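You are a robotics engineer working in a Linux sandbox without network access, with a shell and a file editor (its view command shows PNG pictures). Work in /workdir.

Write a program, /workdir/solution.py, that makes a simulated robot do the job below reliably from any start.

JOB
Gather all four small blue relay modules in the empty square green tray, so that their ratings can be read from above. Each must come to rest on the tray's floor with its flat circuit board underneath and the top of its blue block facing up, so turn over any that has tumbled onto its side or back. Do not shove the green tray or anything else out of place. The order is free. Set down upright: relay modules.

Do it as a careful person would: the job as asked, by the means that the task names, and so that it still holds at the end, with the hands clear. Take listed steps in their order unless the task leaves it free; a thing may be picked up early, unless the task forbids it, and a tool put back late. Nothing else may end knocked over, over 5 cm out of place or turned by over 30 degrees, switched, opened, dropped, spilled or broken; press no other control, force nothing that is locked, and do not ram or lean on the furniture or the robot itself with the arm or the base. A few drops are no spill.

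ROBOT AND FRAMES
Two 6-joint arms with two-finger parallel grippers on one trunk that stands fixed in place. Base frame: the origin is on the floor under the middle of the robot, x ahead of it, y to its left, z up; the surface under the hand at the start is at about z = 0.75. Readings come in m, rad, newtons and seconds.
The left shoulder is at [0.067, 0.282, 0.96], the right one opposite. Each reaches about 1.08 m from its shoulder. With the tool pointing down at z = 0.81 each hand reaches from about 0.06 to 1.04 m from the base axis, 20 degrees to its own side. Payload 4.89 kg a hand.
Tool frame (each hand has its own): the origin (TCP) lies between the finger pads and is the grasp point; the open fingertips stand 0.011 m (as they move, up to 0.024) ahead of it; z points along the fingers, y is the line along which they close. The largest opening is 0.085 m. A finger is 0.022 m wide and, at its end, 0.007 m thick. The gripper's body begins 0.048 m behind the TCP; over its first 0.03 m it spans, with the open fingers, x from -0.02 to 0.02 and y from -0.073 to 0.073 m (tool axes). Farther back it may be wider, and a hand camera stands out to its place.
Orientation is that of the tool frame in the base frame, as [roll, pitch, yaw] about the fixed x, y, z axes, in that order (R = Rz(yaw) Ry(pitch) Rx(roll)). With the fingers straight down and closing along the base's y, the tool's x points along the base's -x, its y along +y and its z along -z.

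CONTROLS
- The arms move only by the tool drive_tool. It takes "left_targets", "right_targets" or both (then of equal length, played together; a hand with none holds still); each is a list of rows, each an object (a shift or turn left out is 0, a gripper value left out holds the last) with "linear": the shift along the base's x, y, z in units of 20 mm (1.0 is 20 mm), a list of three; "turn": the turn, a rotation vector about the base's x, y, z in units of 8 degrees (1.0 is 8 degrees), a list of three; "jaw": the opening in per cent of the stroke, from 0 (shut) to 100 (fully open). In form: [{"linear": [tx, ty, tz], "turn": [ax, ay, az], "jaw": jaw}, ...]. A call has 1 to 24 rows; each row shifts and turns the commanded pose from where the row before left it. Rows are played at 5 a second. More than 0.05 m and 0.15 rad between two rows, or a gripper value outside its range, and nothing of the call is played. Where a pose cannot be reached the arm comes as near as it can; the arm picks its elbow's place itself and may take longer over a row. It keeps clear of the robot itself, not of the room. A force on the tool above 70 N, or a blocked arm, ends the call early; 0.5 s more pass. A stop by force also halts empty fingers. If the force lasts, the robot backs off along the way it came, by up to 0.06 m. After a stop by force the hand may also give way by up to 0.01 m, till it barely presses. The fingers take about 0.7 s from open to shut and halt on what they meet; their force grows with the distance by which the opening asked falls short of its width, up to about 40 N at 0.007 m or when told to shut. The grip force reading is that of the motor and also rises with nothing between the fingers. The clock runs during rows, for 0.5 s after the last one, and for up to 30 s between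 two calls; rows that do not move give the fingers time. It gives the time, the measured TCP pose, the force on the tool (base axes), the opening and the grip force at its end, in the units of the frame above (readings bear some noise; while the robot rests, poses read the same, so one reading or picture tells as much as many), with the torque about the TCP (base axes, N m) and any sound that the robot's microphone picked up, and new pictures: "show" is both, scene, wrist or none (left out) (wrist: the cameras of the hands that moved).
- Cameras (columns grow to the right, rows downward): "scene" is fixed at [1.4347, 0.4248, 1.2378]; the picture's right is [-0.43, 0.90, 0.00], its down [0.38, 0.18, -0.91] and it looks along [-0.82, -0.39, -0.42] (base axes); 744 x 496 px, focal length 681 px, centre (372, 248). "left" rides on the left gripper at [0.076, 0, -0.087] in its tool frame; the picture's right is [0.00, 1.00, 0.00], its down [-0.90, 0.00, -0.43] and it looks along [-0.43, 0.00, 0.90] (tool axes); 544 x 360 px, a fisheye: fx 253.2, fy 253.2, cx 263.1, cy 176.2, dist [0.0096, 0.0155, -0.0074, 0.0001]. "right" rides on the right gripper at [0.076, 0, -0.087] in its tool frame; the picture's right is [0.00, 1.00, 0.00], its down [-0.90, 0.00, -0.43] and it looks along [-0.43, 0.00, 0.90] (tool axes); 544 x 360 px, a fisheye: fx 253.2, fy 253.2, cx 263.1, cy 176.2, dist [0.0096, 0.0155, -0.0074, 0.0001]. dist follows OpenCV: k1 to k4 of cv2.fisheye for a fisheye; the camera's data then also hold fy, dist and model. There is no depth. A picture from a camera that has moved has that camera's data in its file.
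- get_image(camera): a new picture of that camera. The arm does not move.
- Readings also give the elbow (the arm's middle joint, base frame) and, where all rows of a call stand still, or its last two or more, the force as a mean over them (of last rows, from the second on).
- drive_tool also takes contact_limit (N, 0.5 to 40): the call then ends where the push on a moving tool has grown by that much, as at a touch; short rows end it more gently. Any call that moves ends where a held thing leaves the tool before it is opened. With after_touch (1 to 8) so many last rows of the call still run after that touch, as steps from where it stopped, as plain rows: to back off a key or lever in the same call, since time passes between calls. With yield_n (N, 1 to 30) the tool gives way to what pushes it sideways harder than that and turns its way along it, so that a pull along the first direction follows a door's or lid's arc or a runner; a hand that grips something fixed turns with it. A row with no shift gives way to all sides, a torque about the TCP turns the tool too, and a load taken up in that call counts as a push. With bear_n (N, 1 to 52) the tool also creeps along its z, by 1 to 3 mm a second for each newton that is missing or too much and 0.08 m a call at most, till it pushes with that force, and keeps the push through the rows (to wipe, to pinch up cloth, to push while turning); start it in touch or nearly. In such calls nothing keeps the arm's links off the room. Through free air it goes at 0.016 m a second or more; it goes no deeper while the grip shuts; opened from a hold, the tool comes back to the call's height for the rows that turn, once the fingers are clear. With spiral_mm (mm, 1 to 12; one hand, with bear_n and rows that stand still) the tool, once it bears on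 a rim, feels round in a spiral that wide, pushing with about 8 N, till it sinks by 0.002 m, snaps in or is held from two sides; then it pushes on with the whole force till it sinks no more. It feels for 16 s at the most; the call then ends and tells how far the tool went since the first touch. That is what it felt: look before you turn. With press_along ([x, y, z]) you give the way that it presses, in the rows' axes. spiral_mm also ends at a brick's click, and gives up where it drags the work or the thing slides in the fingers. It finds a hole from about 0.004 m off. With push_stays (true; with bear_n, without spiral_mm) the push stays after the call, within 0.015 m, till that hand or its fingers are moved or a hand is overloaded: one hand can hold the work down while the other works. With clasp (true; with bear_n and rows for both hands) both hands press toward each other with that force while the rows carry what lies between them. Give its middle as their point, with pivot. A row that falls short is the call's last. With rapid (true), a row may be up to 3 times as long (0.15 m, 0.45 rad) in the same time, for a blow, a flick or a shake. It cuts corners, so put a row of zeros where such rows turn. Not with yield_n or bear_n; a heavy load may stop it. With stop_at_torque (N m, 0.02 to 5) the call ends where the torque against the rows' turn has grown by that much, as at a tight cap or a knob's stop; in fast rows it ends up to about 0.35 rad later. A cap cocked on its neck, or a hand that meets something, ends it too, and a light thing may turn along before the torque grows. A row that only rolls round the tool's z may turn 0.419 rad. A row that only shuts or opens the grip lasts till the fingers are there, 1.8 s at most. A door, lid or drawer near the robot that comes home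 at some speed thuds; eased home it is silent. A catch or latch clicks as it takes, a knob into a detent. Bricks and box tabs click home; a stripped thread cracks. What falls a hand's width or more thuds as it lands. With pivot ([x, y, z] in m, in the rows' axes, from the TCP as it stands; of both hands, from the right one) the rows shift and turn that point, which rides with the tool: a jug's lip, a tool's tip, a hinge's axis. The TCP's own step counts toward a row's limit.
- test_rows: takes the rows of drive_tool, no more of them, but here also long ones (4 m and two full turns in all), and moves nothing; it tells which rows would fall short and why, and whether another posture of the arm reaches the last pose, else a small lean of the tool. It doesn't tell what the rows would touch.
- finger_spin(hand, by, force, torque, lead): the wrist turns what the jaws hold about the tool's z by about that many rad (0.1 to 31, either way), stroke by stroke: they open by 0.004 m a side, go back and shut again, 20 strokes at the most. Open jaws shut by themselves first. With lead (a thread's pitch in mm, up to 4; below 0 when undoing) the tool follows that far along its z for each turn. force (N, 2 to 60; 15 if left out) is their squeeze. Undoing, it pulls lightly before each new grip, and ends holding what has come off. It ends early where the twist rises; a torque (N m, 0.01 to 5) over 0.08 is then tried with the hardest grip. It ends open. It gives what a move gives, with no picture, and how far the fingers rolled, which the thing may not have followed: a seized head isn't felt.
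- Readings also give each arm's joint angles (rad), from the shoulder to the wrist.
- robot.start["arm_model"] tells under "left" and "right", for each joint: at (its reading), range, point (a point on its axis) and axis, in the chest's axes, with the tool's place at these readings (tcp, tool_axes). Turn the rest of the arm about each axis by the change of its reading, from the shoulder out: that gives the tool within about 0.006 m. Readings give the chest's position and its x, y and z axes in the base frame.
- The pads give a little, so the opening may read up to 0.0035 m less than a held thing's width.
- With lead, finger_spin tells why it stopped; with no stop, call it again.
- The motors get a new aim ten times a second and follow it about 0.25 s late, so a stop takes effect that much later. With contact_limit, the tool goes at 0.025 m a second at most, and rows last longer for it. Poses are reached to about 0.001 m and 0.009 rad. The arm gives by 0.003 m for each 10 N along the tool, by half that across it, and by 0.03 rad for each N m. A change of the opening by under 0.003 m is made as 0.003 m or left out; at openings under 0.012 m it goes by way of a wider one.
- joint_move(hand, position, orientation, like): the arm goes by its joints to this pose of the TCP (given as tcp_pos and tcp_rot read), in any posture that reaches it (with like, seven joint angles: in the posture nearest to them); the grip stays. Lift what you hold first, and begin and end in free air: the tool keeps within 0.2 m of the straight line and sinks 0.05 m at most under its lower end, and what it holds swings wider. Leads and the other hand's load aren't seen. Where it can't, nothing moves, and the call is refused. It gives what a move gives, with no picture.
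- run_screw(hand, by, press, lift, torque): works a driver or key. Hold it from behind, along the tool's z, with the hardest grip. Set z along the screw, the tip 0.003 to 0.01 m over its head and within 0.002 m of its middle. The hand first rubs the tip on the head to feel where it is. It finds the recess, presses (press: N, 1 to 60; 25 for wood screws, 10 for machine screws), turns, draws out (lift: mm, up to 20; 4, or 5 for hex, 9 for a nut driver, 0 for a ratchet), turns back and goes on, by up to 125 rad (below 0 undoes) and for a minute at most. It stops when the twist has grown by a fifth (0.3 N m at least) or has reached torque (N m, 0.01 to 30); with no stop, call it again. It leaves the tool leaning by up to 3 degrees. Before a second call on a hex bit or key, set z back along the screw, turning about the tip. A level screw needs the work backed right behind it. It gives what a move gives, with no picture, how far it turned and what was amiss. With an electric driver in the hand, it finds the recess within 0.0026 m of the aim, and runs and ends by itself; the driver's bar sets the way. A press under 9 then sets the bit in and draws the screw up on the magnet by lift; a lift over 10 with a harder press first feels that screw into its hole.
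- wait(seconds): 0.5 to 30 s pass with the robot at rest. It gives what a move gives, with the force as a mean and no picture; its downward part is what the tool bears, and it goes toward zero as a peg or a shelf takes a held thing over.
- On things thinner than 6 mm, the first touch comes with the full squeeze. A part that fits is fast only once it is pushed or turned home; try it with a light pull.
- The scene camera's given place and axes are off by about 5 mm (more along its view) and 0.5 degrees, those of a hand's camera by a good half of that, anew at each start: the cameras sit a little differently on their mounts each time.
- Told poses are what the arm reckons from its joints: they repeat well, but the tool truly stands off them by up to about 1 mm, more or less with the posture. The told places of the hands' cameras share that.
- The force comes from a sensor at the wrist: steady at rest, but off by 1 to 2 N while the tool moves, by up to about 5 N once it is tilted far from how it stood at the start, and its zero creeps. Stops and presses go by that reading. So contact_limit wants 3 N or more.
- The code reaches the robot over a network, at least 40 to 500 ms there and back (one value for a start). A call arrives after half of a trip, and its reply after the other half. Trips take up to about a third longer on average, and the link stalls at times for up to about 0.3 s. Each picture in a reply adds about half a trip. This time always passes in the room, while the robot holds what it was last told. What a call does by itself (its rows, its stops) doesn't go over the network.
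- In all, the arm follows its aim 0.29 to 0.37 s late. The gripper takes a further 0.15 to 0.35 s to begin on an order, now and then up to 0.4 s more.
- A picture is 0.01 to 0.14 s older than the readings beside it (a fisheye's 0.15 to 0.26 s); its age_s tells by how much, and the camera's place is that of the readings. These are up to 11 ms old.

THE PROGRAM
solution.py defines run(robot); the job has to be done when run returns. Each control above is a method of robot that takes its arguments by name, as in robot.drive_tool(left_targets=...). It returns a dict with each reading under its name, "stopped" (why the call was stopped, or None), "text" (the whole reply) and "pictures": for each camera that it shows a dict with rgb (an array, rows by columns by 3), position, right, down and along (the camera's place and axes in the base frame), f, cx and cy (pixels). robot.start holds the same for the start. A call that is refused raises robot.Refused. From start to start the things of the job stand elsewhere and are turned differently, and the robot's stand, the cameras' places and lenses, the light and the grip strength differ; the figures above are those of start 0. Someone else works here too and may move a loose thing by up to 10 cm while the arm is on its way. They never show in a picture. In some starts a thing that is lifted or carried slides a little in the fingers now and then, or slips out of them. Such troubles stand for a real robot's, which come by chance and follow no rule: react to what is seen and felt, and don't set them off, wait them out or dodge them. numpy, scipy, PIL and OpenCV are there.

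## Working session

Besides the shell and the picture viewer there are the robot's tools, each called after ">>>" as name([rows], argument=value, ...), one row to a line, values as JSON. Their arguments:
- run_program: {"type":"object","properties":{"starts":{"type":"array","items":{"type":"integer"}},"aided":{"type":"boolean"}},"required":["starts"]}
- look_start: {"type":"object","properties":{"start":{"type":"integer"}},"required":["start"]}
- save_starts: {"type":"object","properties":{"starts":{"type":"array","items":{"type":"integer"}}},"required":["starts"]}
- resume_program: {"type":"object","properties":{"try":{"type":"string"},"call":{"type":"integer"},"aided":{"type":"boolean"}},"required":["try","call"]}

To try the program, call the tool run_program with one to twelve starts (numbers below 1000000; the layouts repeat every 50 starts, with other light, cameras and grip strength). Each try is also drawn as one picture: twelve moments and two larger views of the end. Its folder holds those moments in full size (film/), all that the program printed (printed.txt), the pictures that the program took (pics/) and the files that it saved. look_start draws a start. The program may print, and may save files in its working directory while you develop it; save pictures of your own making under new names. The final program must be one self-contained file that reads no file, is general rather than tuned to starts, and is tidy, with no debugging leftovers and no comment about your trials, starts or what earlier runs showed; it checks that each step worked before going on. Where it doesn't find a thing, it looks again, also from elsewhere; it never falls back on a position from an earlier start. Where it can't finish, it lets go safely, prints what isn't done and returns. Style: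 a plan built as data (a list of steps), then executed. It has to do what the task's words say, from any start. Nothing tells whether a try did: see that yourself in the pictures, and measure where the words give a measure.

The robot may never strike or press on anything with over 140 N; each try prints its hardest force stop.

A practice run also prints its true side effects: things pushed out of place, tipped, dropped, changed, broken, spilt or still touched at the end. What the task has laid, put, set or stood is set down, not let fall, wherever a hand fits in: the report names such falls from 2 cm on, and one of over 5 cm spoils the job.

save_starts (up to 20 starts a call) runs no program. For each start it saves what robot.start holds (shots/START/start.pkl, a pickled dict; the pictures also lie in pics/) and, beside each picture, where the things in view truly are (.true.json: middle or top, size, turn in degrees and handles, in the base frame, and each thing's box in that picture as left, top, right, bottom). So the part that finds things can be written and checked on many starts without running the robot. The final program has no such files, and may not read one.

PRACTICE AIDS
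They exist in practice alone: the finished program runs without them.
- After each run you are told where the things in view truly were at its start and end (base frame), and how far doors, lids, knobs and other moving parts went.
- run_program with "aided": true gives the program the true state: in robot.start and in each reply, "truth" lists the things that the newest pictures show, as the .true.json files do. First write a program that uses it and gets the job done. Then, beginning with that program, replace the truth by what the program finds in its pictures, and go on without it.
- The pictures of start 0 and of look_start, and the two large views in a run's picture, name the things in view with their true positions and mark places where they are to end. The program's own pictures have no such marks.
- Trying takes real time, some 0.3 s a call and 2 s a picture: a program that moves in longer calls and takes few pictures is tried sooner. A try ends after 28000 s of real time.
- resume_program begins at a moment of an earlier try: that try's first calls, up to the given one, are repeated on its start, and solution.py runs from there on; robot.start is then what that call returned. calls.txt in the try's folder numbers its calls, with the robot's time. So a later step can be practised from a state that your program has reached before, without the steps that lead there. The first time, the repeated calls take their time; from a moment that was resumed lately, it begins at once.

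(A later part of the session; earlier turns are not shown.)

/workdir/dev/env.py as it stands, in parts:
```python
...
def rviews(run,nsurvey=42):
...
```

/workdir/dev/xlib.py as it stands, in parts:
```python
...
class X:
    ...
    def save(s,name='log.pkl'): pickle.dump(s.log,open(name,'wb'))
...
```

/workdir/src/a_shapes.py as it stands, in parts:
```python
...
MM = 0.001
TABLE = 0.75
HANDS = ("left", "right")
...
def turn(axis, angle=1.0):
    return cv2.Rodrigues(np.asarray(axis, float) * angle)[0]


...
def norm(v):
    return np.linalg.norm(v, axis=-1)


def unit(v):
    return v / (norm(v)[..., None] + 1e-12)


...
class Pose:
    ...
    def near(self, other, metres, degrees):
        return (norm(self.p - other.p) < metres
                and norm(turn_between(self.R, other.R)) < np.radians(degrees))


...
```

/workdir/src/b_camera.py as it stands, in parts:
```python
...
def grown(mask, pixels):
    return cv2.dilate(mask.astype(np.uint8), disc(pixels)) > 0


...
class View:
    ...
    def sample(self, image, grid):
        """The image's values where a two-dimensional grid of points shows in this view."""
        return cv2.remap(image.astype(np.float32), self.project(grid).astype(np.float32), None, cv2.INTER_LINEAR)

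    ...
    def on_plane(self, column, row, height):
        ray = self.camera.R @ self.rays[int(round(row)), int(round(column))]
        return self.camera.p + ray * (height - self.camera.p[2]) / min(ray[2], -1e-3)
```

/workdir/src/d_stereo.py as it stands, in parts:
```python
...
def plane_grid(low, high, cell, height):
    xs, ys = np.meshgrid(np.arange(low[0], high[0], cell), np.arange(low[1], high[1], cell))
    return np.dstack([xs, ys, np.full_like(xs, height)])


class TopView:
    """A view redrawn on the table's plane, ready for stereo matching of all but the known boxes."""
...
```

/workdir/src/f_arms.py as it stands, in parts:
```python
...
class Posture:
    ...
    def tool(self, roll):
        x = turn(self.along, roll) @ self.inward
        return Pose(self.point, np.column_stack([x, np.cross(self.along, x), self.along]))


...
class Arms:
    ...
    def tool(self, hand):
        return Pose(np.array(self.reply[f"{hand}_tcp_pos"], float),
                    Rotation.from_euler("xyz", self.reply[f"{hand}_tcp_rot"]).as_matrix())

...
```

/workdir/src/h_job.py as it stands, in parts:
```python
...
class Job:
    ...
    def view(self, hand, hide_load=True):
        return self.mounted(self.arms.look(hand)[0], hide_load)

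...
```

```bash
cd /workdir && cat src/h_*; cat dev/build.sh dev/env.py dev/trace.py dev/rec.py dev/desc.py dev/sub.py
```

```text
# ---------------------------------------------------------------------------- plans

MODULE_COUNT = 4
MAX_PLANS, MAX_SURVEYS = 50, 5
HOVER = 28 * MM
TOUCH_N = 4.0
SURVEY_HEIGHT, LOOK_HEIGHT = TABLE + 0.23, TABLE + 0.14
OTHER_HAND = dict(zip(HANDS, HANDS[::-1]))


def inspecting(hand, place):
    """Like every plan, a list of steps: each is the name of a method of Job, and its arguments."""
    return [("park", OTHER_HAND[hand]),
            ("inspect", hand, place)]


def picking(hand, module, grip):
    return [("park", OTHER_HAND[hand]),
            ("travel", hand, (module @ grip.tool).shifted(HOVER * Z), grip.opening),
            ("centre_over_module", hand, module, grip),
            ("lower", hand),
            ("close", hand, module, grip),
            ("lift", hand),
            ("check_hold", hand)]


def placing(hand, goal):
    return [("park", OTHER_HAND[hand]),
            ("carry", hand, goal),
            ("check_hold", hand),
            ("centre_over_goal", hand, goal),
            ("set_down", hand),
            ("release", hand),
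            ("lift", hand),
            ("inspect", hand, goal.p)]


def finishing(loaded_hands):
    letting_go = [(action, hand) for hand in loaded_hands for action in ("sink", "release", "lift")]
    return letting_go + [("park", hand) for hand in HANDS]


def pulled_into_reach(hand, tools):
    """The poses, shifted toward the shoulder together until the arm reaches them all."""
    inward = unit((SHOULDERS[hand] - tools[0].p) * (1, 1, 0))
    while max(posture_at(hand, tool).stretch for tool in tools) > UPPER_ARM + FOREARM - 10 * MM:
        tools = [tool.shifted(5 * MM * inward) for tool in tools]
    return tools


def survey_stops(facing):
    """Poses for both hands that zigzag along three lanes, the cameras looking inward (1) or outward (-1)."""
    stops = []
    for lane, y in enumerate((0.2, 0.02, -0.16)):
        for k, x in enumerate(np.linspace(0.44, 0.86, 7)[::(-1) ** lane]):
            tools = [Pose(np.array([x, y + 0.27 * side + 0.025 * (-1) ** k, SURVEY_HEIGHT]),
                          turn(Z, -side * facing * np.pi / 2) @ POINTING_DOWN) for side in (1, -1)]
            stops.append({hand: pulled_into_reach(hand, [tool])[0] for hand, tool in zip(HANDS, tools)})
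    return stops


def raised_to(tool, height):
    return tool.shifted(max(height - tool.p[2], 0) * Z)


# ---------------------------------------------------------------------------- what is known

class Bench:
    """What has been seen and learnt of the things on the table."""

    def __init__(self):
        self.tray = None
        self.modules = []  # the poses of those that aren't held
        self.inspected = []  # the poses that come from a close look
        self.placed = []  # the poses in which a module was set down
        self.decoys = []  # places where a close look showed no module
        self.blocked = []  # tool poses on the way to which the hand met something
        self.obstacles = np.zeros((0, 3))
        self.bare = np.zeros(MAP_SIZE[::-1], bool)

    def others(self, module):
        return [other for other in self.modules if other is not module]

    def map_from(self, views, anew):
        """Map all that stands on the table, other than the tray and the modules."""
        known = [(module, MODULE) for module in self.modules] + ([(self.tray, TRAY)] if self.tray else [])
        tops = [TopView(view, [corners for pose, shape in known for corners in pose(shape)]) for view in views]
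        if anew:
            self.obstacles, self.bare = np.zeros((0, 3)), bare_table(tops)
        self.obstacles = np.vstack([self.obstacles, stereo_points(tops)])
        for pose, shape in known:
            self.obstacles = self.obstacles[~within(pose, shape, 7 * MM, self.obstacles)]

    def heights(self, without=None):
        walls = self.tray(TRAY_WALLS) if self.tray else []
        return HeightMap(self.obstacles, [*boxes_of(self.others(without)), *walls])

    def update_tray(self, tray):
        """Keep the slots as they were; at first they point to the farther shoulder. Tells if the tray moved."""
        far = max(SHOULDERS.values(), key=lambda shoulder: norm(shoulder - tray.p))
        old, way = self.tray, self.tray.R[:, 1] if self.tray else tray.p - far
        R = max((turn(Z, k * np.pi / 2) @ tray.R for k in range(4)), key=lambda R: R[:, 1] @ way)
        tray = Pose(tray.p, R)
        moved = old is not None and not old.near(tray, 6 * MM, 5)
        if moved:
            self.modules = [tray @ old.inverse() @ pose if self.in_tray(pose.p) else pose for pose in self.modules]
        self.tray = tray
        return moved

    def in_tray(self, point):
        return self.tray is not None and within(self.tray, TRAY, 0.01, point)

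    def seated(self, module):
        """Whether a module stands upright on the tray's floor."""
        local = self.tray.inverse() @ module
        return (tilt(local.R) < 8 and underside(local) < TRAY_FLOOR + 4 * MM
                and abs(local(MODULE_CORNERS)[:, :2]).max() < TRAY_INSIDE + 3 * MM)

    def as_placed(self, module):
        return any(module.near(pose, 8 * MM, 20) for pose in self.placed)

    def settled(self, module):
        """Whether a module is seated where it leaves room for the others."""
        local = self.tray.inverse() @ module
        in_slot = norm((local.p - SLOTS)[:, :2]).min() < 5 * MM and abs(local.R[1, 1]) > 0.98
        return self.seated(module) and (in_slot or self.as_placed(module))

    def goals(self, heights, place, below=np.inf):
        """Where a module can go from a place: the tray, or the table in ways that leave less work than that."""
        on_table = table_goals(heights, self.bare, [place, self.tray.p])
        goals = tray_goals(heights, self.tray) + [goal for goal in on_table if work_left(goal.pose.R) < below]
        return sorted(goals, key=lambda goal: goal.cost)

    def next_move(self):
        """The move that gains the most for its cost; a stray in the tray comes first."""
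        moves = []
        for module in itertools.filterfalse(self.settled, self.modules):
            heights = self.heights(without=module)
            below = work_left(module.R) if self.as_placed(module) and not self.in_tray(module.p) else np.inf
            moves.append(best_move(heights, module, self.goals(heights, module.p, below), self.blocked))
        return min((move for move in moves if move.grip), default=None,
                   key=lambda move: move.cost - work_left(move.module.R) - 8 * self.in_tray(move.module.p))


# ---------------------------------------------------------------------------- doing the job

class Job:
    """Makes one plan after another from what is known, and executes their steps."""

    def __init__(self, robot):
        self.arms, self.bench = Arms(robot), Bench()
        self.mounts = {}  # each camera's offset from its told place
        self.held = {}  # for a loaded hand, the module's pose in its tool frame
        self.doubts = []  # a hand and a place that it should look at
        self.surveys, self.tray_lost = 0, True

    def missing(self):
        return MODULE_COUNT - len(self.bench.modules) - len(self.held)

    def gathered(self):
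        bench = self.bench
        return 0 if self.tray_lost else sum(bench.seated(m) and m in bench.inspected for m in bench.modules)

    def next_plan(self):
        """The steps to take next; none if the job is done or nothing more can be done."""
        bench = self.bench
        if self.doubts:
            return inspecting(*self.doubts.pop())
        if (self.tray_lost or self.missing()) and self.surveys < MAX_SURVEYS:
            return [("survey",)]
        if self.tray_lost or self.gathered() == MODULE_COUNT:
            return []
        for hand, held in self.held.items():
            heights, opening = bench.heights(), self.arms.opening(hand) + RELEASE_GAP
            goals = bench.goals(heights, self.arms.tool(hand).p)
            goal = best_goal(heights, hand, held, opening, goals, bench.blocked)
            return placing(hand, goal.pose) if goal else []
        for module in bench.modules:
            if bench.in_tray(module.p) and module not in bench.inspected:
                return inspecting(min(HANDS, key=lambda hand: norm(SHOULDERS[hand] - module.p)), module.p)
        move = bench.next_move()
        if move is None:
            return []
        if move.module not in bench.inspected:
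            return inspecting(move.hand, move.module.p)
        return picking(move.hand, move.module, move.grip) + placing(move.hand, move.goal)

    def execute(self, plan):
        """Take the steps in turn, until one of them doesn't work out."""
        for action, *arguments in plan:
            try:
                getattr(self, action)(*arguments)
            except Setback as setback:
                print(f"{action}: {setback}")
                return

    # Looking

    def view(self, hand, hide_load=True):
        return self.mounted(self.arms.look(hand)[0], hide_load)

    def mounted(self, view, hide_load=True):
        loaded = hide_load and view.hand in self.held
        view.mount(self.mounts[view.hand], self.held[view.hand](1.3 * MODULE) if loaded else ())
        return view

    def survey(self):
        """Sweep both cameras over the table and map it anew, from other angles than the last time."""
        arms, bench, views = self.arms, self.bench, []
        self.surveys += 1
        for hand in HANDS:
            self.go(hand, raised_to(arms.aims[hand], SURVEY_HEIGHT))
            self.open(hand, WIDE_OPEN)
        for stop in survey_stops(facing=1 if self.surveys % 2 else -1):
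            arms.follow({hand: line(hand, arms.aims[hand], tool) for hand, tool in stop.items()})
            views += arms.look(*HANDS)
        self.mounts = self.mounts or {hand: mount_offset([v for v in views if v.hand == hand]) for hand in HANDS}
        views = [self.mounted(view) for view in views]
        bench.modules = [module for module in bench.modules if bench.in_tray(module.p)]
        self.locate_tray(views)
        bench.modules += find_modules(views, bench.modules, self.missing(), bench.decoys)
        bench.map_from(views, anew=True)

    def locate_tray(self, views):
        tray = find_tray(views, boxes_of(self.bench.modules))
        self.tray_lost = tray is None
        return tray is not None and not self.bench.update_tray(tray)

    def look_around(self, hand, place):
        """Four close views of a place, from as low as the things around it allow."""
        aim, heights = self.arms.aims[hand], self.bench.heights()
        roll = np.copysign(np.pi / 2, posture_at(hand, aim).roll(aim.R))
        over = Posture(hand, np.r_[place[:2], LOOK_HEIGHT], -Z).tool(roll)
        square = np.array([[20, 55, 0], [20, -55, 0], [-60, -55, 0], [-60, 55, 0]]) * MM
        stops = pulled_into_reach(hand, [Pose(corner, over.R) for corner in over(square)])
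        round_trip = [tool for a, b in zip(stops, stops[1:] + stops[:1]) for tool in line(hand, a, b)]
        height = max(self.clear_height(heights, hand, tool, WIDE_OPEN) for tool in round_trip) + 0.01
        stops = pulled_into_reach(hand, [raised_to(stop, height) for stop in stops])
        self.travel(hand, stops[0], WIDE_OPEN)
        views = []
        for stop in stops:
            self.go(hand, stop)
            views.append(self.view(hand))
        return views

    def inspect(self, hand, place):
        """Look closely at a place, and believe what shows there."""
        bench = self.bench
        at_tray = bench.in_tray(place)
        place = bench.tray.p if at_tray else place
        views = self.look_around(hand, place)
        if at_tray and not self.locate_tray(views):
            raise Setback("the tray is no longer where it was")
        for module in [module for module in bench.modules if norm((module.p - place)[:2]) < 0.045
                       or at_tray and bench.in_tray(module.p)]:
            bench.modules.remove(module)
            pose, match = module_at(views, module.p, bench.modules)
            if match > GOOD_MATCH:
                bench.modules.append(pose)
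                bench.inspected.append(pose)
            else:
                bench.decoys.append(module.p)
        bench.modules += find_modules(views, bench.modules, self.missing(), bench.decoys)
        bench.map_from(views, anew=False)

    # Moving

    def clear_height(self, heights, hand, tool, opening):
        """The lowest height of the TCP at which the arm and its load keep well clear of everything."""
        points = arm_points(hand, tool, self.arms.opening(hand)) + arm_points(hand, tool, opening)
        if hand in self.held:
            points.append((tool @ self.held[hand])(MODULE_POINTS))
        return tool.p[2] + heights.rise_to_clear(np.vstack(points))

    def moved(self, hand, goal, step=0.04, **options):
        """Move in a straight line and tell whether that went through; notices if the load is lost."""
        if self.arms.aims[hand].near(goal, 0.3 * MM, 0.3):
            return True
        through = self.arms.move(hand, goal, step, **options)
        if hand in self.held and not through:
            self.arms.set_jaw(hand, 0)
        if hand in self.held and self.arms.opening(hand) < 8 * MM:
            del self.held[hand]
            self.doubts.append((hand, np.r_[self.arms.tool(hand).p[:2], TABLE]))
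            raise Setback("the module slipped out of the fingers")
        return through

    def go(self, hand, goal, step=0.04):
        if not self.moved(hand, goal, step):
            raise Setback(self.arms.reply["stopped"] or "the move was cut short")

    def feel_down(self, hand, goal, step):
        """Go down to a pose, stopping at a touch. Returns how far above it the hand ends."""
        self.moved(hand, goal, step, contact_limit=TOUCH_N)
        return self.arms.aims[hand].p[2] - goal.p[2]

    def back_off(self, hand, goal, reason):
        self.bench.blocked.append(goal)
        self.doubts.append((hand, np.r_[goal.p[:2], TABLE]))
        self.lift(hand)
        raise Setback(reason)

    def open(self, hand, opening):
        if hand not in self.held and abs(self.arms.opening(hand) - opening) > 1.5 * MM:
            self.arms.set_jaw(hand, opening)

    def travel(self, hand, goal, opening):
        """Go up, across and down to a pose, feeling the way down where room is scarce."""
        heights, start = self.bench.heights(), self.arms.aims[hand]
        clear = [self.clear_height(heights, hand, tool, opening) for tool in [start, *line(hand, start, goal, 0.02)]]
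        level = max(clear) + (0.01 if hand in self.held else 0.03)
        self.go(hand, raised_to(start, level))
        self.open(hand, opening)
        self.go(hand, raised_to(goal, level))
        self.go(hand, raised_to(goal, clear[-1]))
        if self.feel_down(hand, goal, 4 * MM) > 5 * MM:
            self.back_off(hand, goal.shifted(-HOVER * Z), "the hand met something on its way down")

    def park(self, hand):
        place = SHOULDERS[hand] * (1, 1.4, 1) + (0.32, 0, 0.06)
        if norm(self.arms.aims[hand].p - place) > 0.02:
            self.travel(hand, Posture(hand, place, -Z).tool(0), WIDE_OPEN)

    def lift(self, hand):
        self.go(hand, self.arms.aims[hand].shifted(HOVER * Z), 8 * MM)

    # Picking

    def centre_over_module(self, hand, module, grip):
        seen, match = track([self.view(hand)], MODULE, module, SLIDING, blueness, boxes_of(self.bench.others(module)))
        if match < FAIR_MATCH or not seen.near(module, 5 * MM, 8):
            self.doubts.append((hand, module.p))
            raise Setback("the module is no longer where it was")
        self.go(hand, (seen @ grip.tool).shifted(HOVER * Z))

    def lower(self, hand):
        goal = self.arms.aims[hand].shifted(-HOVER * Z)
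        if self.feel_down(hand, goal, 2.5 * MM) > 2.5 * MM:
            self.back_off(hand, goal, "the fingers met something before they were around the module")

    def close(self, hand, module, grip):
        self.arms.set_jaw(hand, 0)
        if not 11 * MM < self.arms.opening(hand) < min(grip.opening - 2 * MM, 43 * MM):
            self.open(hand, grip.opening)
            self.back_off(hand, module @ grip.tool, "the fingers didn't close on a module")
        self.bench.modules.remove(module)
        self.held[hand] = grip.tool.inverse()

    def check_hold(self, hand):
        """See whether the module sits in the fingers as supposed."""
        view = self.view(hand, hide_load=False)
        supposed = view.tool @ self.held[hand]
        between_pads = ANY_WAY[[0, 1, 2, 4]] @ np.kron(np.eye(2), view.tool.R.T)
        seen, match = track([view], MODULE, supposed, between_pads, blueness, boxes_of(self.bench.modules))
        if match > FAIR_MATCH and not seen.near(supposed, 3 * MM, 6):
            self.held[hand] = view.tool.inverse() @ seen
            raise Setback("the module has shifted in the fingers")

    # Placing

    def carry(self, hand, goal):
        self.travel(hand, (goal @ self.held[hand].inverse()).shifted(HOVER * Z), self.arms.opening(hand))

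    def centre_over_goal(self, hand, goal):
        bench = self.bench
        if bench.in_tray(goal.p):
            seen, match = track([self.view(hand)], TRAY, bench.tray, SLIDING, greenness, boxes_of(bench.modules))
            if match < GOOD_MATCH or not seen.near(bench.tray, 5 * MM, 5):
                self.doubts.append((hand, bench.tray.p))
                raise Setback("the tray doesn't show as it should")
            goal = seen @ bench.tray.inverse() @ goal
        self.go(hand, (goal @ self.held[hand].inverse()).shifted(HOVER * Z))

    def set_down(self, hand):
        """Lower the module until it touches, which it must not do too early."""
        goal = self.arms.aims[hand].shifted(-HOVER * Z)
        if self.feel_down(hand, goal.shifted(-7 * MM * Z), 1.5 * MM) > 11 * MM:
            self.back_off(hand, goal, "the module met something above its place")

    def sink(self, hand):
        """Lower the load onto whatever lies under it."""
        aim = self.arms.aims[hand]
        self.feel_down(hand, aim.shifted((TABLE - aim.p[2]) * Z), 3 * MM)

    def release(self, hand):
        pose = self.arms.tool(hand) @ self.held.pop(hand)
        self.open(hand, self.arms.opening(hand) + RELEASE_GAP)
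        self.bench.modules.append(pose)
        self.bench.placed.append(pose)


def run(robot):
    job = Job(robot)
    for _ in range(MAX_PLANS):
        plan = job.next_plan()
        if not plan:
            break
        job.execute(plan)
    job.execute(finishing(job.held))
    left = MODULE_COUNT - job.gathered()
    if job.tray_lost:
        print("Not done: the green tray wasn't found.")
    elif left:
        print(f"Not done: {left} of the relay modules aren't upright in the tray; {job.missing()} weren't found.")
    else:
        print("All four relay modules stand upright in the tray.")
#!/bin/bash
cd /workdir; cat src/[a-y]_*.py > solution.py; for f in "$@"; do cat dev/$f.py >> solution.py; done; python -m py_compile solution.py; rm -rf __pycache__
import glob,sys,time
for _f in sorted(glob.glob('/workdir/src/[a-y]_*.py')): exec(compile(open(_f).read(),_f,'exec'))
from data import *
np.set_printoptions(precision=4,suppress=True,linewidth=170)
def mkview(p,hand,rd):
    tool=Pose(np.array(rd[hand+'_tcp_pos']),Rotation.from_euler('xyz',rd[hand+'_tcp_rot']).as_matrix())
    return View(p,hand,tool,rd[hand+'_gripper_width'])
def views(s):
    P,tr=load(s); V=[]
    for p in P:
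        v=mkview(p,p['hand'],p['reading']); v.tag=p['tag']; V.append(v)
    return V,tr
def oldviews(run):
    V=[]
    for r in pickle.load(open(f'/workdir/runs/{run}/log.pkl','rb')):
        if r['cam']!='scene':
            v=mkview(r['pictures'][r['cam']],r['cam'],r['last']); v.tag=r['tag']; v.truth=r['truth']; V.append(v)
    return V
def tpose(t):
    R=turn(Z,np.radians(t['yaw']))
    if t['tilt']>45: R=turn(Z,np.radians(t['yaw']+180))@turn(Y,np.radians(-t['tilt']))
    return Pose(np.array(t['centre']),R)
def wire(im,proj,boxes,k,off=(0,0),col=(255,255,0),cam=None):
    for b in boxes:
        uv=(proj(b)-off+0.5)*k-0.5
        for f in FACES:
            if cam is not None and (b[f].mean(0)-b.mean(0))@(cam-b[f].mean(0))<0: continue
            cv2.polylines(im,[(uv[f]*16).round().astype(np.int32)],True,col,1,cv2.LINE_AA,4)
def crop(v,c,r=40,k=4,pose=None,boxes=None):
    u=v.project(np.array(c)).round().astype(int)-r
    im=np.pad(v.rgb*np.where(v.visible,1,0.6)[...,None],((300,300),(300,300),(0,0)))[u[1]+300:u[1]+300+2*r,u[0]+300:u[0]+300+2*r].astype(np.uint8)
    im=cv2.resize(im,None,fx=k,fy=k,interpolation=cv2.INTER_CUBIC)
    if pose is not None: wire(im,v.project,pose(MODULE if boxes is None else boxes),k,u,cam=v.camera.p)
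    return im
def cviews(s):
    V,tr=views(s)
    for h in HANDS:
        off=mount_offset([v for v in V if v.hand==h and v.tag=='survey'])
        for v in V:
            if v.hand==h: v.mount(off)
    return V,tr
def hmap(P,lo=(0.2,-0.6),hi=(1.25,0.6),cell=0.002):
    H=np.full((int((hi[0]-lo[0])/cell),int((hi[1]-lo[1])/cell)),-1.)
    ij=((P[:,:2]-lo)/cell).astype(int); ok=(ij>=0).all(1)&(ij<H.shape).all(1)
    np.maximum.at(H,tuple(ij[ok].T),P[ok,2]-TABLE)
    return hcol(H)
def hcol(H):
    im=cv2.applyColorMap((np.sqrt(np.clip(H/0.18,0,1))*255).astype(np.uint8),cv2.COLORMAP_TURBO)[...,::-1].copy()
    im[H<0.004]=(190,190,190); im[H<-0.5]=255
    return im
def rlog(run): return pickle.load(open(glob.glob(f'/workdir/runs/{run}')[-1]+'/log.pkl','rb'))
def rviews(run,nsurvey=42):
    V=[];tr={}
    for i,(n,k,r) in enumerate(rlog(run)):
        if 'left_tcp_pos' in r: last=r
        for t in r.get('truth') or []: tr[(t['name'],tuple(t.get('centre',t.get('top'))))]=t
        if n=='get_image':
            v=mkview(r['pictures'][k['camera']],k['camera'],last); v.call=i; v.truth=r.get('truth'); V.append(v)
    for h in HANDS:
        off=mount_offset([v for v in V[:nsurvey] if v.hand==h])
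        for v in V:
            if v.hand==h: v.mount(off)
    return V,list(tr.values())
exec(open('/workdir/dev/desc.py').read())

# ---- development trace
def _L(s): _LOG.append('%4d %5.0f %s'%(len(_R.log)-1,_R.t,s))
def _truth(pose):
    for n,k,r in _R.log[::-1]:
        if r.get('truth'):
            ts=[t for t in r['truth'] if t['name']=='relay module']
            if not ts: return ''
            t=min(ts,key=lambda t:norm(pose.p-t['centre']))
            return ' err %s yaw %.0f tilt %.0f'%(((pose.p-t['centre'])*1000).round(1),t['yaw'],t['tilt'])
    return ''
def _wrap(name,fmt):
    f=globals()[name]
    def g(*a,**k):
        r=f(*a,**k); _L('   '+name+' '+fmt(r,*a,**k)); return r
    globals()[name]=g
_wrap('module_at',lambda r,*a:'none' if r[0] is None else '%s m %.2f'%(_p(r[0]),r[1])+_truth(r[0]))
_wrap('track',lambda r,v,sh,p,*a:'%s d %s %.1fdeg m %.2f'%('tray' if sh is TRAY else 'mod',((r[0].p-p.p)*1000).round(1),np.degrees(norm(turn_between(p.R,r[0].R))),r[1])+(' '+_p(r[0]) if sh is TRAY else _truth(r[0])))
_wrap('mount_offset',lambda r,*a:str((r*1000).round(1)))
_nm=Bench.next_move
def _nm2(s):
    m=_nm(s); _L('MOVE '+_mv(m,s.tray)); return m
Bench.next_move=_nm2
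def _step(name):
    f=getattr(Job,name)
    def g(s,*a):
        try: f(s,*a)
        except Setback as e: _L('!! %s: %s'%(name,e)); raise
        if a: _L('%s %s tcp %s w %.1f F %s %s'%(name,a[0],s.arms.tool(a[0]).p.round(4),s.arms.opening(a[0])*1000,s.arms.reply[a[0]+'_contact_force'],'stop' if s.arms.reply['stopped'] else ''))
        if name in('survey','inspect'):
            b=s.bench
            if b.tray: _pickle.dump((b.obstacles.astype(np.float32),np.packbits(b.bare),[(m.p,m.R) for m in b.modules],(b.tray.p,b.tray.R)),open('world%d.pkl'%(len(_R.log)-1),'wb'))
    setattr(Job,name,g)
for _n in ('survey','inspect','centre_over_module','lower','close','check_hold','carry','centre_over_goal','set_down','release'): _step(_n)
_fd=Job.feel_down
def _fd2(s,h,g,step):
    d=s.arms.aims[h].p[2]-g.p[2]; r=_fd(s,h,g,step)
    if d>0.002: _L('   feel %.1f -> %.1f'%(d*1000,r*1000))
    return r
Job.feel_down=_fd2


# ---- development recorder
import pickle as _pickle, time as _time, traceback as _tb
_LOG = []
class _Rec:
    def __init__(s, r): s.r = r; s.start = r.start; s.Refused = r.Refused; s.log = [('start', {}, _plain(r.start))]; s.t = 0
    def __getattr__(s, n):
        f = getattr(s.r, n)
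        def g(**k):
            rep = f(**k); s.log.append((n, k, _plain(rep))); s.t = rep.get('time_s', s.t); return rep
        return g
def _plain(r):
    r = dict(r); r['pictures'] = {c: dict(p) for c, p in (r.get('pictures') or {}).items()}; return r
_real_run = run
def run(robot):
    global _R
    _R = _Rec(robot); t = _time.process_time()
    try: _real_run(_R)
    finally:
        _pickle.dump(_R.log, open('log.pkl', 'wb'))
        open('notes.txt', 'w').write('\n'.join(_LOG) + '\ncpu %.0f\n' % (_time.process_time() - t))
def _p(pose): return '(%.4f %.4f %.4f yawY %.1f tilt %.0f)'%(*pose.p,np.degrees(np.arctan2(-pose.R[0,1],pose.R[1,1])),tilt(pose.R))
def _mv(m,tray):
    if not m or not m.grip: return 'no move'
    g=m.grip; a=m.module@g.tool; b=m.goal@g.tool; tip=g.tool(fingertip(g.width)*Z)*1000
    gap=lambda t,mod:(t.p[2]-pad_reach(g.width,t.R[2])-underside(mod))*1000
    return '%s cost %.2f %s grip %.2f ax %d w %.1f op %.1f tip %s lean %.0f/%.0f camz %.2f gaps %.1f/%.1f str %.3f/%.3f -> %s'%(_p(m.module),m.cost,m.hand,g.cost,abs(g.tool.R[:,1]).argmax(),g.width*1000,g.opening*1000,tip.round(1),180-tilt(a.R),180-tilt(b.R),a.R[2,0],gap(a,m.module),gap(b,m.goal),posture_at(m.hand,a).stretch,posture_at(m.hand,b).stretch,_p(tray.inverse()@m.goal) if norm(m.goal.p-tray.p)<0.06 else _p(m.goal))
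def sub(f,a,b):
    f='/workdir/src/'+f
    import glob
    f=glob.glob(f+'*')[0]
    s=open(f).read(); assert s.count(a)==1,(f,a,s.count(a)); open(f,'w').write(s.replace(a,b))
```

```bash
cd /workdir && ls runs runs/007_start51 && head -100 runs/007_start51/notes.txt | cut -c1-260
```

```text
runs:
002_start0
003_start0
004_start1
004_start14
004_start15
004_start16
004_start4
004_start9
005_start51
005_start53
005_start58
005_start64
005_start65
006_start110
006_start15
006_start51
006_start59
006_start64
006_start66
007_start0
007_start15
007_start51
007_start64

runs/007_start51:
calls.txt
film
film.png
log.pkl
notes.txt
pics
printed.txt
solution.py
world132.pkl
world152.pkl
world181.pkl
world194.pkl
world222.pkl
world307.pkl
world392.pkl
world408.pkl
world454.pkl
world487.pkl
world513.pkl
world528.pkl
world542.pkl
world589.pkl
world646.pkl
world679.pkl
world703.pkl
world794.pkl
world812.pkl
world84.pkl
world99.pkl
  84    92    mount_offset [0.3 1.2 6.9]
  84    92    mount_offset [ 1.2  1.7 -2.1]
  84    92    track tray d [-0.3  2.4  0. ] 0.1deg m 0.96 (0.7006 0.1039 0.7500 yawY 44.9 tilt 0)
  84    92    module_at (0.8772 -0.2838 0.7616 yawY -50.3 tilt 0) m 0.77 err [ 0.2 -0.8 -0.4] yaw -51 tilt 0
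  84    92    module_at (0.7026 0.2623 0.7587 yawY 166.5 tilt 0) m 0.94 err [ 0.6 -1.7 -0.3] yaw 167 tilt 0
  84    92    module_at (0.6616 -0.0685 0.7587 yawY 31.6 tilt 0) m 0.78 err [ 0.6 -1.5 -0.3] yaw 31 tilt 0
  84    92    module_at (0.6411 -0.0401 0.7581 yawY -24.3 tilt 94) m 0.89 err [ 1.1 -2.1  0.1] yaw 155 tilt 94
  84    92 MOVE (0.7026 0.2623 0.7587 yawY 166.5 tilt 0) cost 0.73 left grip 0.02 ax 0 w 15.0 op 30.0 tip [ 0.   3.  -2.5] lean 0/0 camz 0.00 gaps 6.2/6.2 str 0.552/0.580 -> (-0.0180 -0.0222 0.0107 yawY 180.0 tilt 0)
  99   146    module_at (0.7022 0.2625 0.7587 yawY 166.4 tilt 0) m 0.96 err [ 0.2 -1.5 -0.3] yaw 167 tilt 0
  99   146 inspect left tcp [0.7555 0.2006 0.8902] w 85.0 F [0.8, 0.2, 0.1] 
  99   146 MOVE (0.7022 0.2625 0.7587 yawY 166.4 tilt 0) cost 0.73 left grip 0.02 ax 0 w 15.0 op 30.0 tip [ 0.   3.  -2.5] lean 0/0 camz 0.00 gaps 6.2/6.2 str 0.551/0.580 -> (-0.0180 -0.0222 0.0107 yawY 180.0 tilt 0)
 105   167    track mod d [1.9 3.1 0. ] 0.1deg m 0.91 err [ 2.1  1.7 -0.3] yaw 167 tilt 0
 106   169 centre_over_module left tcp [0.7029 0.2628 0.8082] w 30.3 F [0.7, 0.2, -0.2] 
 107   172    feel 28.0 -> 0.3
 107   172 lower left tcp [0.7027 0.2626 0.781 ] w 30.3 F [0.4, 1.0, 0.2] 
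 108   174 close left tcp [0.7026 0.2626 0.7809] w 15.3 F [0.5, 1.0, 0.1] 
 111   177    track mod d [ 1.6 -1.2  0.4] 0.9deg m 0.87 err [1.7 1.4 0.3] yaw 166 tilt 0
 111   177 check_hold left tcp [0.7023 0.2627 0.8086] w 15.3 F [0.7, 0.3, -0.5] 
 115   184    feel 10.1 -> 0.1
 115   184 carry left tcp [0.6706 0.0988 0.8108] w 15.3 F [0.6, 1.1, -0.3] 
 117   185    track mod d [-0.5 -1.2  1.2] 1.6deg m 0.56 err [1.2 0.7 1.1] yaw 135 tilt 0
 117   185 check_hold left tcp [0.6706 0.0988 0.8106] w 15.3 F [0.6, 1.0, -0.4] 
 119   187    track tray d [4.5 5.7 0. ] 0.4deg m 0.88 (0.7051 0.1096 0.7500 yawY -44.7 tilt 0)
 119   187 !! centre_over_goal: the tray doesn't show as it should
 132   202    track tray d [-1.5 -4.2  0. ] 0.0deg m 0.96 (0.7019 0.1070 0.7500 yawY 45.0 tilt 0)
 132   202 inspect left tcp [0.6645 0.1765 0.8903] w 15.3 F [0.5, 0.2, -0.1] 
 135   209    feel 10.0 -> 0.1
 135   209 carry left tcp [0.6712 0.102  0.8107] w 15.3 F [0.9, 1.0, -0.1] 
 137   210    track mod d [-0.  -0.8 -0.5] 0.6deg m 0.53 err [1.3 0.3 1.1] yaw 135 tilt 1
 137   210 check_hold left tcp [0.6712 0.1019 0.8104] w 15.3 F [0.9, 0.9, -0.1] 
 139   212    track tray d [4.3 3.3 0. ] 0.2deg m 0.91 (0.7062 0.1103 0.7500 yawY -44.8 tilt 0)
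 139   212 !! centre_over_goal: the tray doesn't show as it should
 152   227    track tray d [-1.3 -1.9  0. ] 0.0deg m 0.96 (0.7019 0.1070 0.7500 yawY 45.0 tilt 0)
 152   227 inspect left tcp [0.6649 0.179  0.8902] w 15.3 F [0.3, 0.1, -0.4] 
 155   234    feel 10.0 -> 0.1
 155   234 carry left tcp [0.6713 0.1022 0.8108] w 15.3 F [0.4, 0.6, -0.1] 
 157   236    track mod d [-0.  -1.8  0.1] 0.5deg m 0.54 err [1.5 0.4 1.1] yaw 135 tilt 1
 157   236 check_hold left tcp [0.6713 0.1022 0.8108] w 15.3 F [0.4, 0.9, -0.2] 
 159   238    track tray d [3.9 3.  0. ] 0.4deg m 0.92 (0.7058 0.1101 0.7500 yawY -44.6 tilt 0)
 160   239 centre_over_goal left tcp [0.6758 0.1047 0.8112] w 15.3 F [0.6, -0.4, 0.1] 
 162   246    feel 35.0 -> 8.4
 162   246 set_down left tcp [0.6758 0.1051 0.7841] w 15.3 F [0.6, 0.9, -0.2] 
 163   248 release left tcp [0.6759 0.105  0.7842] w 21.6 F [0.7, 1.0, -0.1] 
 181   270    track tray d [ 0.1 -2.9  0. ] 0.0deg m 0.95 (0.7020 0.1070 0.7500 yawY 45.0 tilt 0)
 181   270    module_at (0.6783 0.1072 0.7616 yawY 134.9 tilt 0) m 0.92 err [2.3 1.2 0.6] yaw 135 tilt 0
 181   270 inspect left tcp [0.6648 0.1792 0.89  ] w 85.0 F [0.7, 0.4, 0.4] 
 181   270 MOVE (0.6616 -0.0685 0.7587 yawY 31.6 tilt 0) cost 0.77 left grip 0.03 ax 0 w 15.0 op 30.0 tip [ 0.   1.5 -2.5] lean 0/0 camz 0.00 gaps 6.2/6.2 str 0.665/0.629 -> (0.0180 0.0222 0.0107 yawY 180.0 tilt 0)
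 194   294    module_at (0.6632 -0.0655 0.7587 yawY 30.8 tilt 0) m 0.89 err [ 2.2  1.5 -0.3] yaw 31 tilt 0
 194   294    module_at (0.6423 -0.0369 0.7581 yawY -24.3 tilt 94) m 0.88 err [2.3 1.1 0.1] yaw 155 tilt 94
 194   294 inspect left tcp [0.6427 0.0101 0.8898] w 85.0 F [0.8, 0.4, 0.2] 
 194   294 MOVE (0.6632 -0.0655 0.7587 yawY 30.8 tilt 0) cost 0.96 left grip 0.19 ax 0 w 15.0 op 30.0 tip [ 0.  -1.9 -3.3] lean 5/5 camz -0.09 gaps 4.4/4.4 str 0.645/0.622 -> (0.0180 0.0222 0.0107 yawY 180.0 tilt 0)
 198   314    feel 3.8 -> 0.3
 200   315    track mod d [-1.2 -3.5  0. ] 0.1deg m 0.88 err [ 1.  -2.1 -0.3] yaw 31 tilt 0
 201   317 centre_over_module left tcp [ 0.6622 -0.0686  0.807 ] w 29.7 F [0.8, 1.0, 0.1] 
 202   321    feel 28.0 -> 0.2
 202   321 lower left tcp [ 0.6625 -0.0683  0.7798] w 29.7 F [0.2, 0.4, 0.3] 
 203   322 close left tcp [ 0.6625 -0.0683  0.7797] w 15.3 F [0.2, 0.4, 0.1] 
 206   325    track mod d [-0.6  1.   1.7] 1.9deg m 0.90 err [-0.  -1.5  1.7] yaw 31 tilt 0
 206   325 check_hold left tcp [ 0.6624 -0.0682  0.8078] w 15.3 F [0.5, 0.5, -1.0] 
 209   332 !! carry: the module slipped out of the fingers
 222   348    track tray d [-0.5 -2.4  0. ] 0.1deg m 0.81 (0.7018 0.1069 0.7500 yawY 44.9 tilt 0)
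 222   348    module_at (0.6793 0.1126 0.7701 yawY -112.5 tilt 0) m 0.54 err [-12.7   5.6   9.1] yaw 155 tilt 0
 222   348    module_at (0.6792 0.1126 0.7701 yawY -113.3 tilt 4) m 0.55 err [-12.8   5.6   9.1] yaw 155 tilt 0
 222   348    module_at (0.6789 0.1127 0.7700 yawY -112.3 tilt 0) m 0.54 err [13.9 -3.3  9. ] yaw 110 tilt 0
 222   348 inspect left tcp [0.6646 0.1788 0.8903] w 84.9 F [0.9, 0.3, -0.1] 
 307   453    track tray d [ 0.3 -2.6  0. ] 0.1deg m 0.78 (0.7015 0.1076 0.7500 yawY 44.9 tilt 0)
 307   453    module_at (0.6804 0.1115 0.7722 yawY -114.0 tilt 10) m 0.52 err [-11.6   4.5  11.2] yaw 155 tilt 0
 307   453    module_at (0.6795 0.1145 0.7731 yawY -100.9 tilt 16) m 0.55 err [14.5 -1.5 12.1] yaw 110 tilt 0
 307   453    module_at (0.8766 -0.2825 0.7619 yawY -51.7 tilt 0) m 0.81 err [-0.4  0.5 -0.1] yaw -51 tilt 0
 307   453    module_at (0.6410 -0.0366 0.7581 yawY -24.7 tilt 94) m 0.94 err [1.  1.4 0.1] yaw 155 tilt 94
 307   453    module_at (0.6816 -0.4425 0.8098 yawY -2.2 tilt 95) m 0.43 err [-195.4 -159.5   47.8] yaw -51 tilt 0
 307   453    module_at (0.6804 -0.4422 0.8071 yawY -2.4 tilt 92) m 0.45 err [-196.6 -159.2   45.1] yaw -51 tilt 0
 307   453    module_at (0.6706 -0.5644 0.7581 yawY 178.7 tilt 94) m 0.62 err [-206.4 -281.4   -3.9] yaw -51 tilt 0
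 307   453    module_at none
 307   453    module_at (0.6819 -0.4363 0.8108 yawY -4.5 tilt 88) m 0.44 err [-195.1 -153.3   48.8] yaw -51 tilt 0
 307   453    module_at none
 307   453    module_at (0.6745 -0.3501 0.7504 yawY -135.3 tilt 144) m 0.00 err [-202.5  -67.1  -11.6] yaw -51 tilt 0
 307   453    module_at (0.9906 0.1560 0.7792 yawY -134.2 tilt 180) m 0.62 err [298.6  49.   18.2] yaw 155 tilt 0
 392   581    track tray d [0.5 3.3 0. ] 0.2deg m 0.78 (0.7005 0.1040 0.7500 yawY 44.8 tilt 0)
 392   581    module_at (0.6931 0.1051 0.7607 yawY 154.8 tilt 0) m 0.78 err [ 1.1 -1.9 -0.3] yaw 155 tilt 0
 392   581    module_at (0.8772 -0.2838 0.7613 yawY -50.7 tilt 0) m 0.79 err [ 0.2 -0.8 -0.7] yaw -51 tilt 0
 392   581    module_at (0.6655 0.1144 0.7605 yawY 109.6 tilt 0) m 0.83 err [ 0.5 -1.6 -0.5] yaw 110 tilt 0
 392   581    module_at (0.6411 -0.0402 0.7581 yawY -24.4 tilt 94) m 0.90 err [ 1.1 -2.2  0.1] yaw 155 tilt 94
 408   635    track tray d [ 2.4 -0.4  0. ] 0.2deg m 0.94 (0.6998 0.1047 0.7500 yawY 44.8 tilt 0)
 408   635    module_at (0.6921 0.1060 0.7614 yawY 154.8 tilt 0) m 0.95 err [ 0.1 -1.   0.4] yaw 155 tilt 0
 408   635    module_at (0.6645 0.1154 0.7610 yawY 109.6 tilt 0) m 0.90 err [-0.5 -0.6  0. ] yaw 110 tilt 0
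 408   635 inspect left tcp [0.7374 0.032  0.8893] w 84.9 F [1.0, 0.6, -0.1] 
 408   635 MOVE (0.6921 0.1060 0.7614 yawY 154.8 tilt 0) cost 9.25 left grip 0.16 ax 1 w 30.3 op 45.3 tip [ 1.5 -2.7 -3.5] lean 0/0 camz 0.00 gaps 5.2/5.2 str 0.595/0.592 -> (0.7350 0.2200 0.7587 yawY 180.0 tilt 0)
 412   655    feel 2.5 -> -0.1
 414   657    track mod d [ 2. -0.  0.] 0.5deg m 0.87 err [ 2.1 -1.   0.4] yaw 155 tilt 0
 415   658 centre_over_module left tcp [0.6939 0.1088 0.8092] w 44.7 F [0.7, 0.4, 0.4] 
 416   662    feel 28.0 -> 0.1
 416   662 lower left tcp [0.6938 0.1092 0.7816] w 44.7 F [0.1, 0.5, 0.1] 
 417   664 close left tcp [0.6938 0.1092 0.7816] w 30.9 F [0.1, 0.8, -0.2] 
 420   667    track mod d [-1.3  0.1  0.9] 3.3deg m 0.97 err [ 0.5 -0.2  1.3] yaw 155 tilt 0
 420   667 check_hold left tcp [0.6936 0.1088 0.8093] w 30.9 F [0.2, 0.8, -0.3] 
 423   672 carry left tcp [0.7338 0.2226 0.807 ] w 30.9 F [0.6, 0.4, -0.7] 
 425   673    track mod d [-0.1 -0.9 -0.8] 7.0deg m 0.95 err [ 2.  -0.2  0.2] yaw -180 tilt 0
 425   673 !! check_hold: the module has shifted in the fingers
 429   680    feel 10.0 -> -0.1
```

```bash
cd /workdir/dev && cat data.py && cat > t13.py <<'E'
from env import *
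ims=[]
for run in ('007_start0','007_start51','007_start64','007_start15'):
    V,tr=rviews(run)
    v=[v for v in V if v.hand=='left'][10]
    t=TopView(v,[])
    g=t.detail.mean(2)
    ims.append(np.dstack([np.clip(128+g*2000,0,255).astype(np.uint8)]*3)[:430,:430])
    ims.append(np.pad(v.rgb.astype(np.uint8),((0,70),(0,0),(0,0))))
    print(run,len(V))
from PIL import Image
Image.fromarray(np.vstack([np.hstack(ims[:4]),np.hstack(ims[4:])])).save('/workdir/pics/grain.png')
E
OMP_NUM_THREADS=1 python t13.py
```

```text
import pickle,numpy as np,glob
from PIL import Image
STARTS=[1,4,9,14,15,16]; DENSE=[51,58,64,65,53]
def load(s):
    L=pickle.load(open(f'/workdir/runs/00{4 if s<50 else 5}_start{s}/log.pkl','rb'))
    out=[];tr={}
    for r in L:
        for c,p in r['pictures'].items():
            p=dict(p);p['hand']=c;p['tag']=r['tag'];p['reading']={k:v for k,v in r.items() if k not in('pictures','truth')};out.append(p)
        for t in r['truth']:
            tr[(t['name'],tuple(t.get('centre',t.get('top'))))]=t
    return out,list(tr.values())
def montage(ims,cols,path,scale=1):
    h=max(i.shape[0] for i in ims);w=max(i.shape[1] for i in ims)
    rows=-(-len(ims)//cols)
    M=np.zeros((h*rows,w*cols,3),np.uint8)
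    for i,im in enumerate(ims):
        if im.ndim==2: im=np.dstack([im]*3)
        M[h*(i//cols):h*(i//cols)+im.shape[0],w*(i%cols):w*(i%cols)+im.shape[1]]=im
    I=Image.fromarray(M)
    if scale!=1: I=I.resize((int(I.width*scale),int(I.height*scale)),Image.BICUBIC)
    I.save('/workdir/pics/'+path)
007_start0 189
007_start51 248
007_start64 151
007_start15 164Traceback (most recent call last):
  File "/workdir/dev/t13.py", line 12, in <module>
    Image.fromarray(np.vstack([np.hstack(ims[:4]),np.hstack(ims[4:])])).save('/workdir/pics/grain.png')
                               ~~~~~~~~~^^^^^^^^^
    return _nx.concatenate(arrs, 1, dtype=dtype, casting=casting)
           ~~~~~~~~~~~~~~~^^^^^^^^^^^^^^^^^^^^^^^^^^^^^^^^^^^^^^^
ValueError: all the input array dimensions except for the concatenation axis must match exactly, but along dimension 0, the array at index 0 has size 430 and the array at index 2 has size 427
```

View /workdir/pics/grain.png

```text
The path /workdir/pics/grain.png does not exist. Please provide a valid path.
```

```bash
cd /workdir/dev && sed -i 's/^from PIL.*//; s/^Image.from.*/montage(ims,4,"grain.png",0.8)/' t13.py && OMP_NUM_THREADS=1 python t13.py
```

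```text
007_start0 189
007_start51 248
007_start64 151
007_start15 164
```

View /workdir/pics/grain.png

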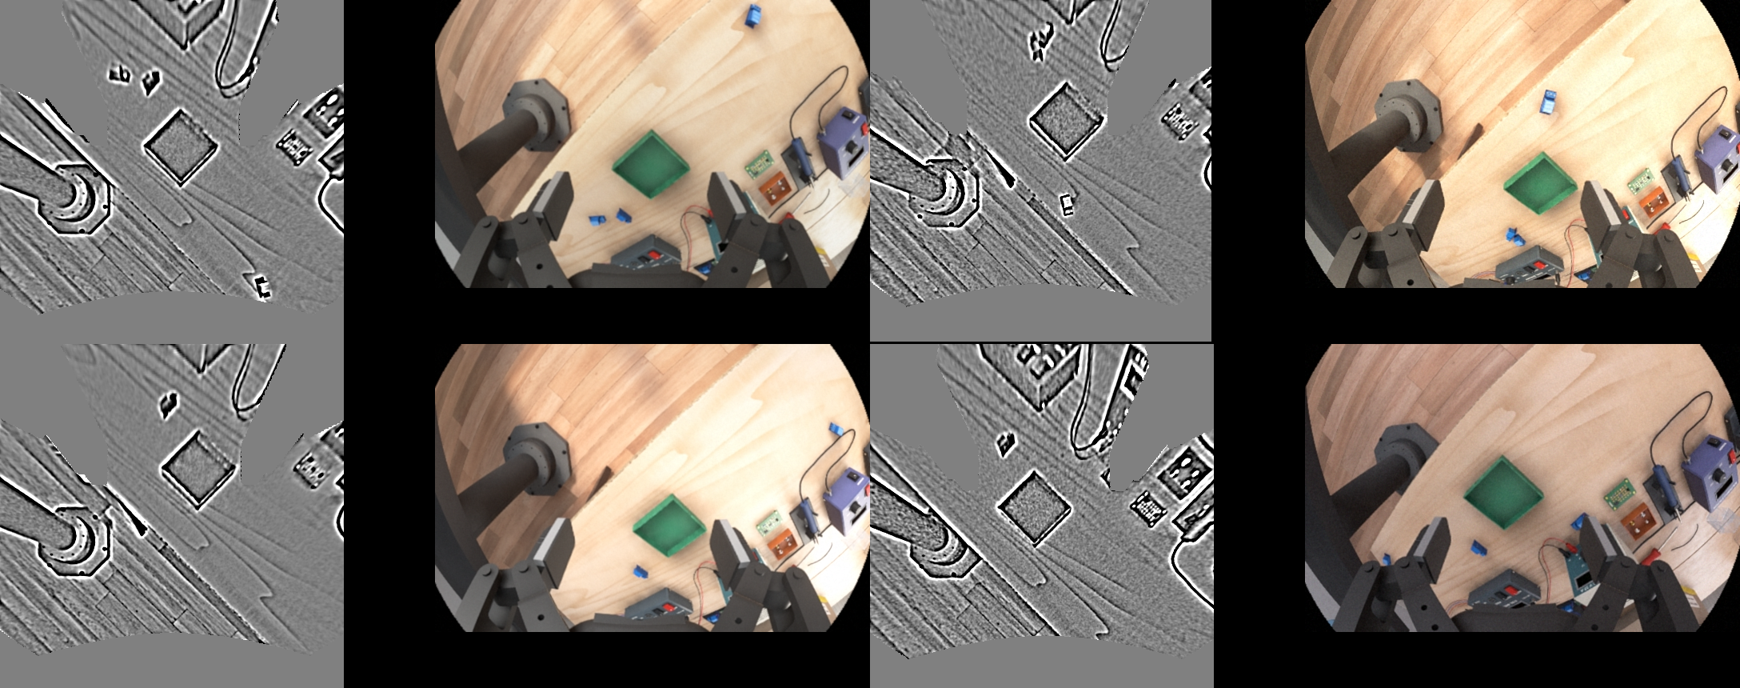

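```bash
cd /workdir/dev && cat > t14.py <<'E'
from env import *
from scipy.optimize import least_squares
def features(view):
    cell=1.0*MM; h=view.camera.p[2]-TABLE
    cell=h/280
    middle=view.on_plane(view.lens[2],view.lens[3],TABLE)[:2]
    grid=plane_grid(middle-1.1*h,middle+1.1*h,cell,TABLE)
    grey=np.clip(view.sample(view.rgb.mean(2),grid),0,255).astype(np.uint8)
    mask=~grown(view.sample(view.visible,grid)<0.99,8)
    sift=cv2.SIFT_create(contrastThreshold=0.02,enable_precise_upscale=True)
    kp=sift.detect(grey,mask.astype(np.uint8))
    kp=list({k.pt:k for k in kp if k.size<8}.values())
    for k in kp: k.angle=0
    kp,d=sift.compute(grey,kp)
    P=grid[0,0]+np.array([[*k.pt,0] for k in kp])*cell
    return unit(P-view.camera.p)@view.tool.R,d
def pairs(V):
    F=[features(v) for v in V]; out=[]
    c=[v.on_plane(v.lens[2],v.lens[3],TABLE) for v in V]
    for i,j in itertools.combinations(range(len(V)),2):
        if norm(c[i]-c[j])<0.15 and 0.03<norm(V[i].camera.p-V[j].camera.p)<0.2:
            m=[a for a,b in cv2.BFMatcher().knnMatch(F[i][1],F[j][1],k=2) if a.distance<0.7*b.distance]
            out+=[(i,j,F[i][0][a.queryIdx],F[j][0][a.trainIdx]) for a in m]
    return [np.array(x) for x in zip(*out)]
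def solve(V,M):
    I,J,A,B=M
    R=np.array([v.tool.R for v in V]); P=np.array([v.told.p for v in V])
    def geo(x):
        Q=R@turn(x[3:]); E=P+R@x[:3]
        a=np.einsum('nij,nj->ni',Q[I],A); b=np.einsum('nij,nj->ni',Q[J],B)
        return E[I],E[J],a,b
    def res(x):
        e,f,a,b=geo(x)
        base=unit(f-e); n=np.cross(a,b)
        return np.r_[(n*base).sum(1)/norm(np.cross(base,unit(a+b)))*253, x[:3]/0.01]
    x=np.zeros(6)
    for s in (5,1,0.3):
        r=least_squares(res,x,loss='cauchy',f_scale=s,x_scale=1e-3); x=r.x
    e,f,a,b=geo(x); n=np.cross(a,b); t=(np.cross(f-e,b)*n).sum(1)/(n*n).sum(1); pts=e+a*t[:,None]
    ok=abs(r.fun[:-3])<0.6
    z=pts[ok,2]-TABLE
    return x,np.median(abs(r.fun)),ok.mean(),np.histogram(z*1000,np.arange(-12,13,2))[0]
if __name__=='__main__':
  for run in sys.argv[1:]:
    V,tr=rviews(run)
    for h in HANDS:
        W=[v for v in V if v.hand==h]
        off=W[0].tool.R.T@(W[0].camera.p-W[0].told.p)
        U=[]
        for v in W:
            if v.opening>0.08 and not any(v.tool.near(u.tool,0.015,10) for u in U): U.append(v)
        t=time.time(); M=pairs(U); t1=time.time()
        x,med,ok,hz=solve(U,M)
        print(run,h,len(U),len(M[0]),'finger',(off*1000).round(1),'BA',(x[:3]*1000).round(1),np.degrees(x[3:]).round(2),'med %.2f ok %.2f'%(med,ok),hz,'t %.1f %.1f'%(t1-t,time.time()-t1))
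E
export OMP_NUM_THREADS=1; python -c "import cv2;print(cv2.__version__)"; python t14.py 007_start0 007_start51 & python t14.py 007_start64 007_start15; wait
```

```text
4.12.0
007_start64 left 29 3536 finger [1.8 0.3 0.8] BA [ 0.9  2.3 25.5] [ 0.02 -0.17 -0.27] med 0.31 ok 0.67 [59 28 19 19 29 20 10 10  4  4  5  1] t 4.8 0.1
007_start64 right 33 6649 finger [ 0.9 -2.9 -5.2] BA [-0.2 -2.3 18.6] [-0.   -0.04 -0.28] med 0.48 ok 0.55 [78 89 78 68 58 28 17 11  6  9  3  8] t 6.1 0.2
007_start15 left 49 7757 finger [ 3.   1.  -1.9] BA [ 1.9  1.2 -1.2] [ 0.   -0.07  0.2 ] med 0.54 ok 0.53 [  9  11  25  42 105 258 245 152 114 192 133 119] t 8.5 0.2
007_start15 right 41 11148 finger [-1.1  2.   2.7] BA [-0.9  2.7 10.4] [-0.08  0.19 -0.03] med 0.48 ok 0.55 [204 714 538 312 206 167 176 168 117 120  89  56] t 7.4 0.2
007_start0 left 37 3953 finger [ 1.2  0.6 -1.1] BA [-1.2  2.9 10.6] [-0.19 -0.11 -0.24] med 0.37 ok 0.62 [ 69 110 110  79  80  73  49  37  39  44  59  32] t 5.8 0.1
007_start0 right 25 5101 finger [-0.5  1.8 -0.4] BA [ 1.3  3.3 -0.1] [ 0.18 -0.54 -0.17] med 0.50 ok 0.54 [  5   6  11  13  61 172 264 174 136 118 125 167] t 4.6 0.1
007_start51 left 62 14408 finger [0.5 1.2 6.6] BA [1.  2.3 1.6] [ 0.11  0.26 -0.05] med 0.54 ok 0.53 [ 13   7  14  26  16  27  44  98 198 204 158 165] t 11.6 0.3
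007_start51 right 58 14135 finger [ 1.3  1.7 -2.3] BA [  2.3   1.4 -14.3] [-0.11 -0.3   0.13] med 0.44 ok 0.59 [  2   3   6   8   6   7  11  17  16  73 236 775] t 10.7 0.3
```

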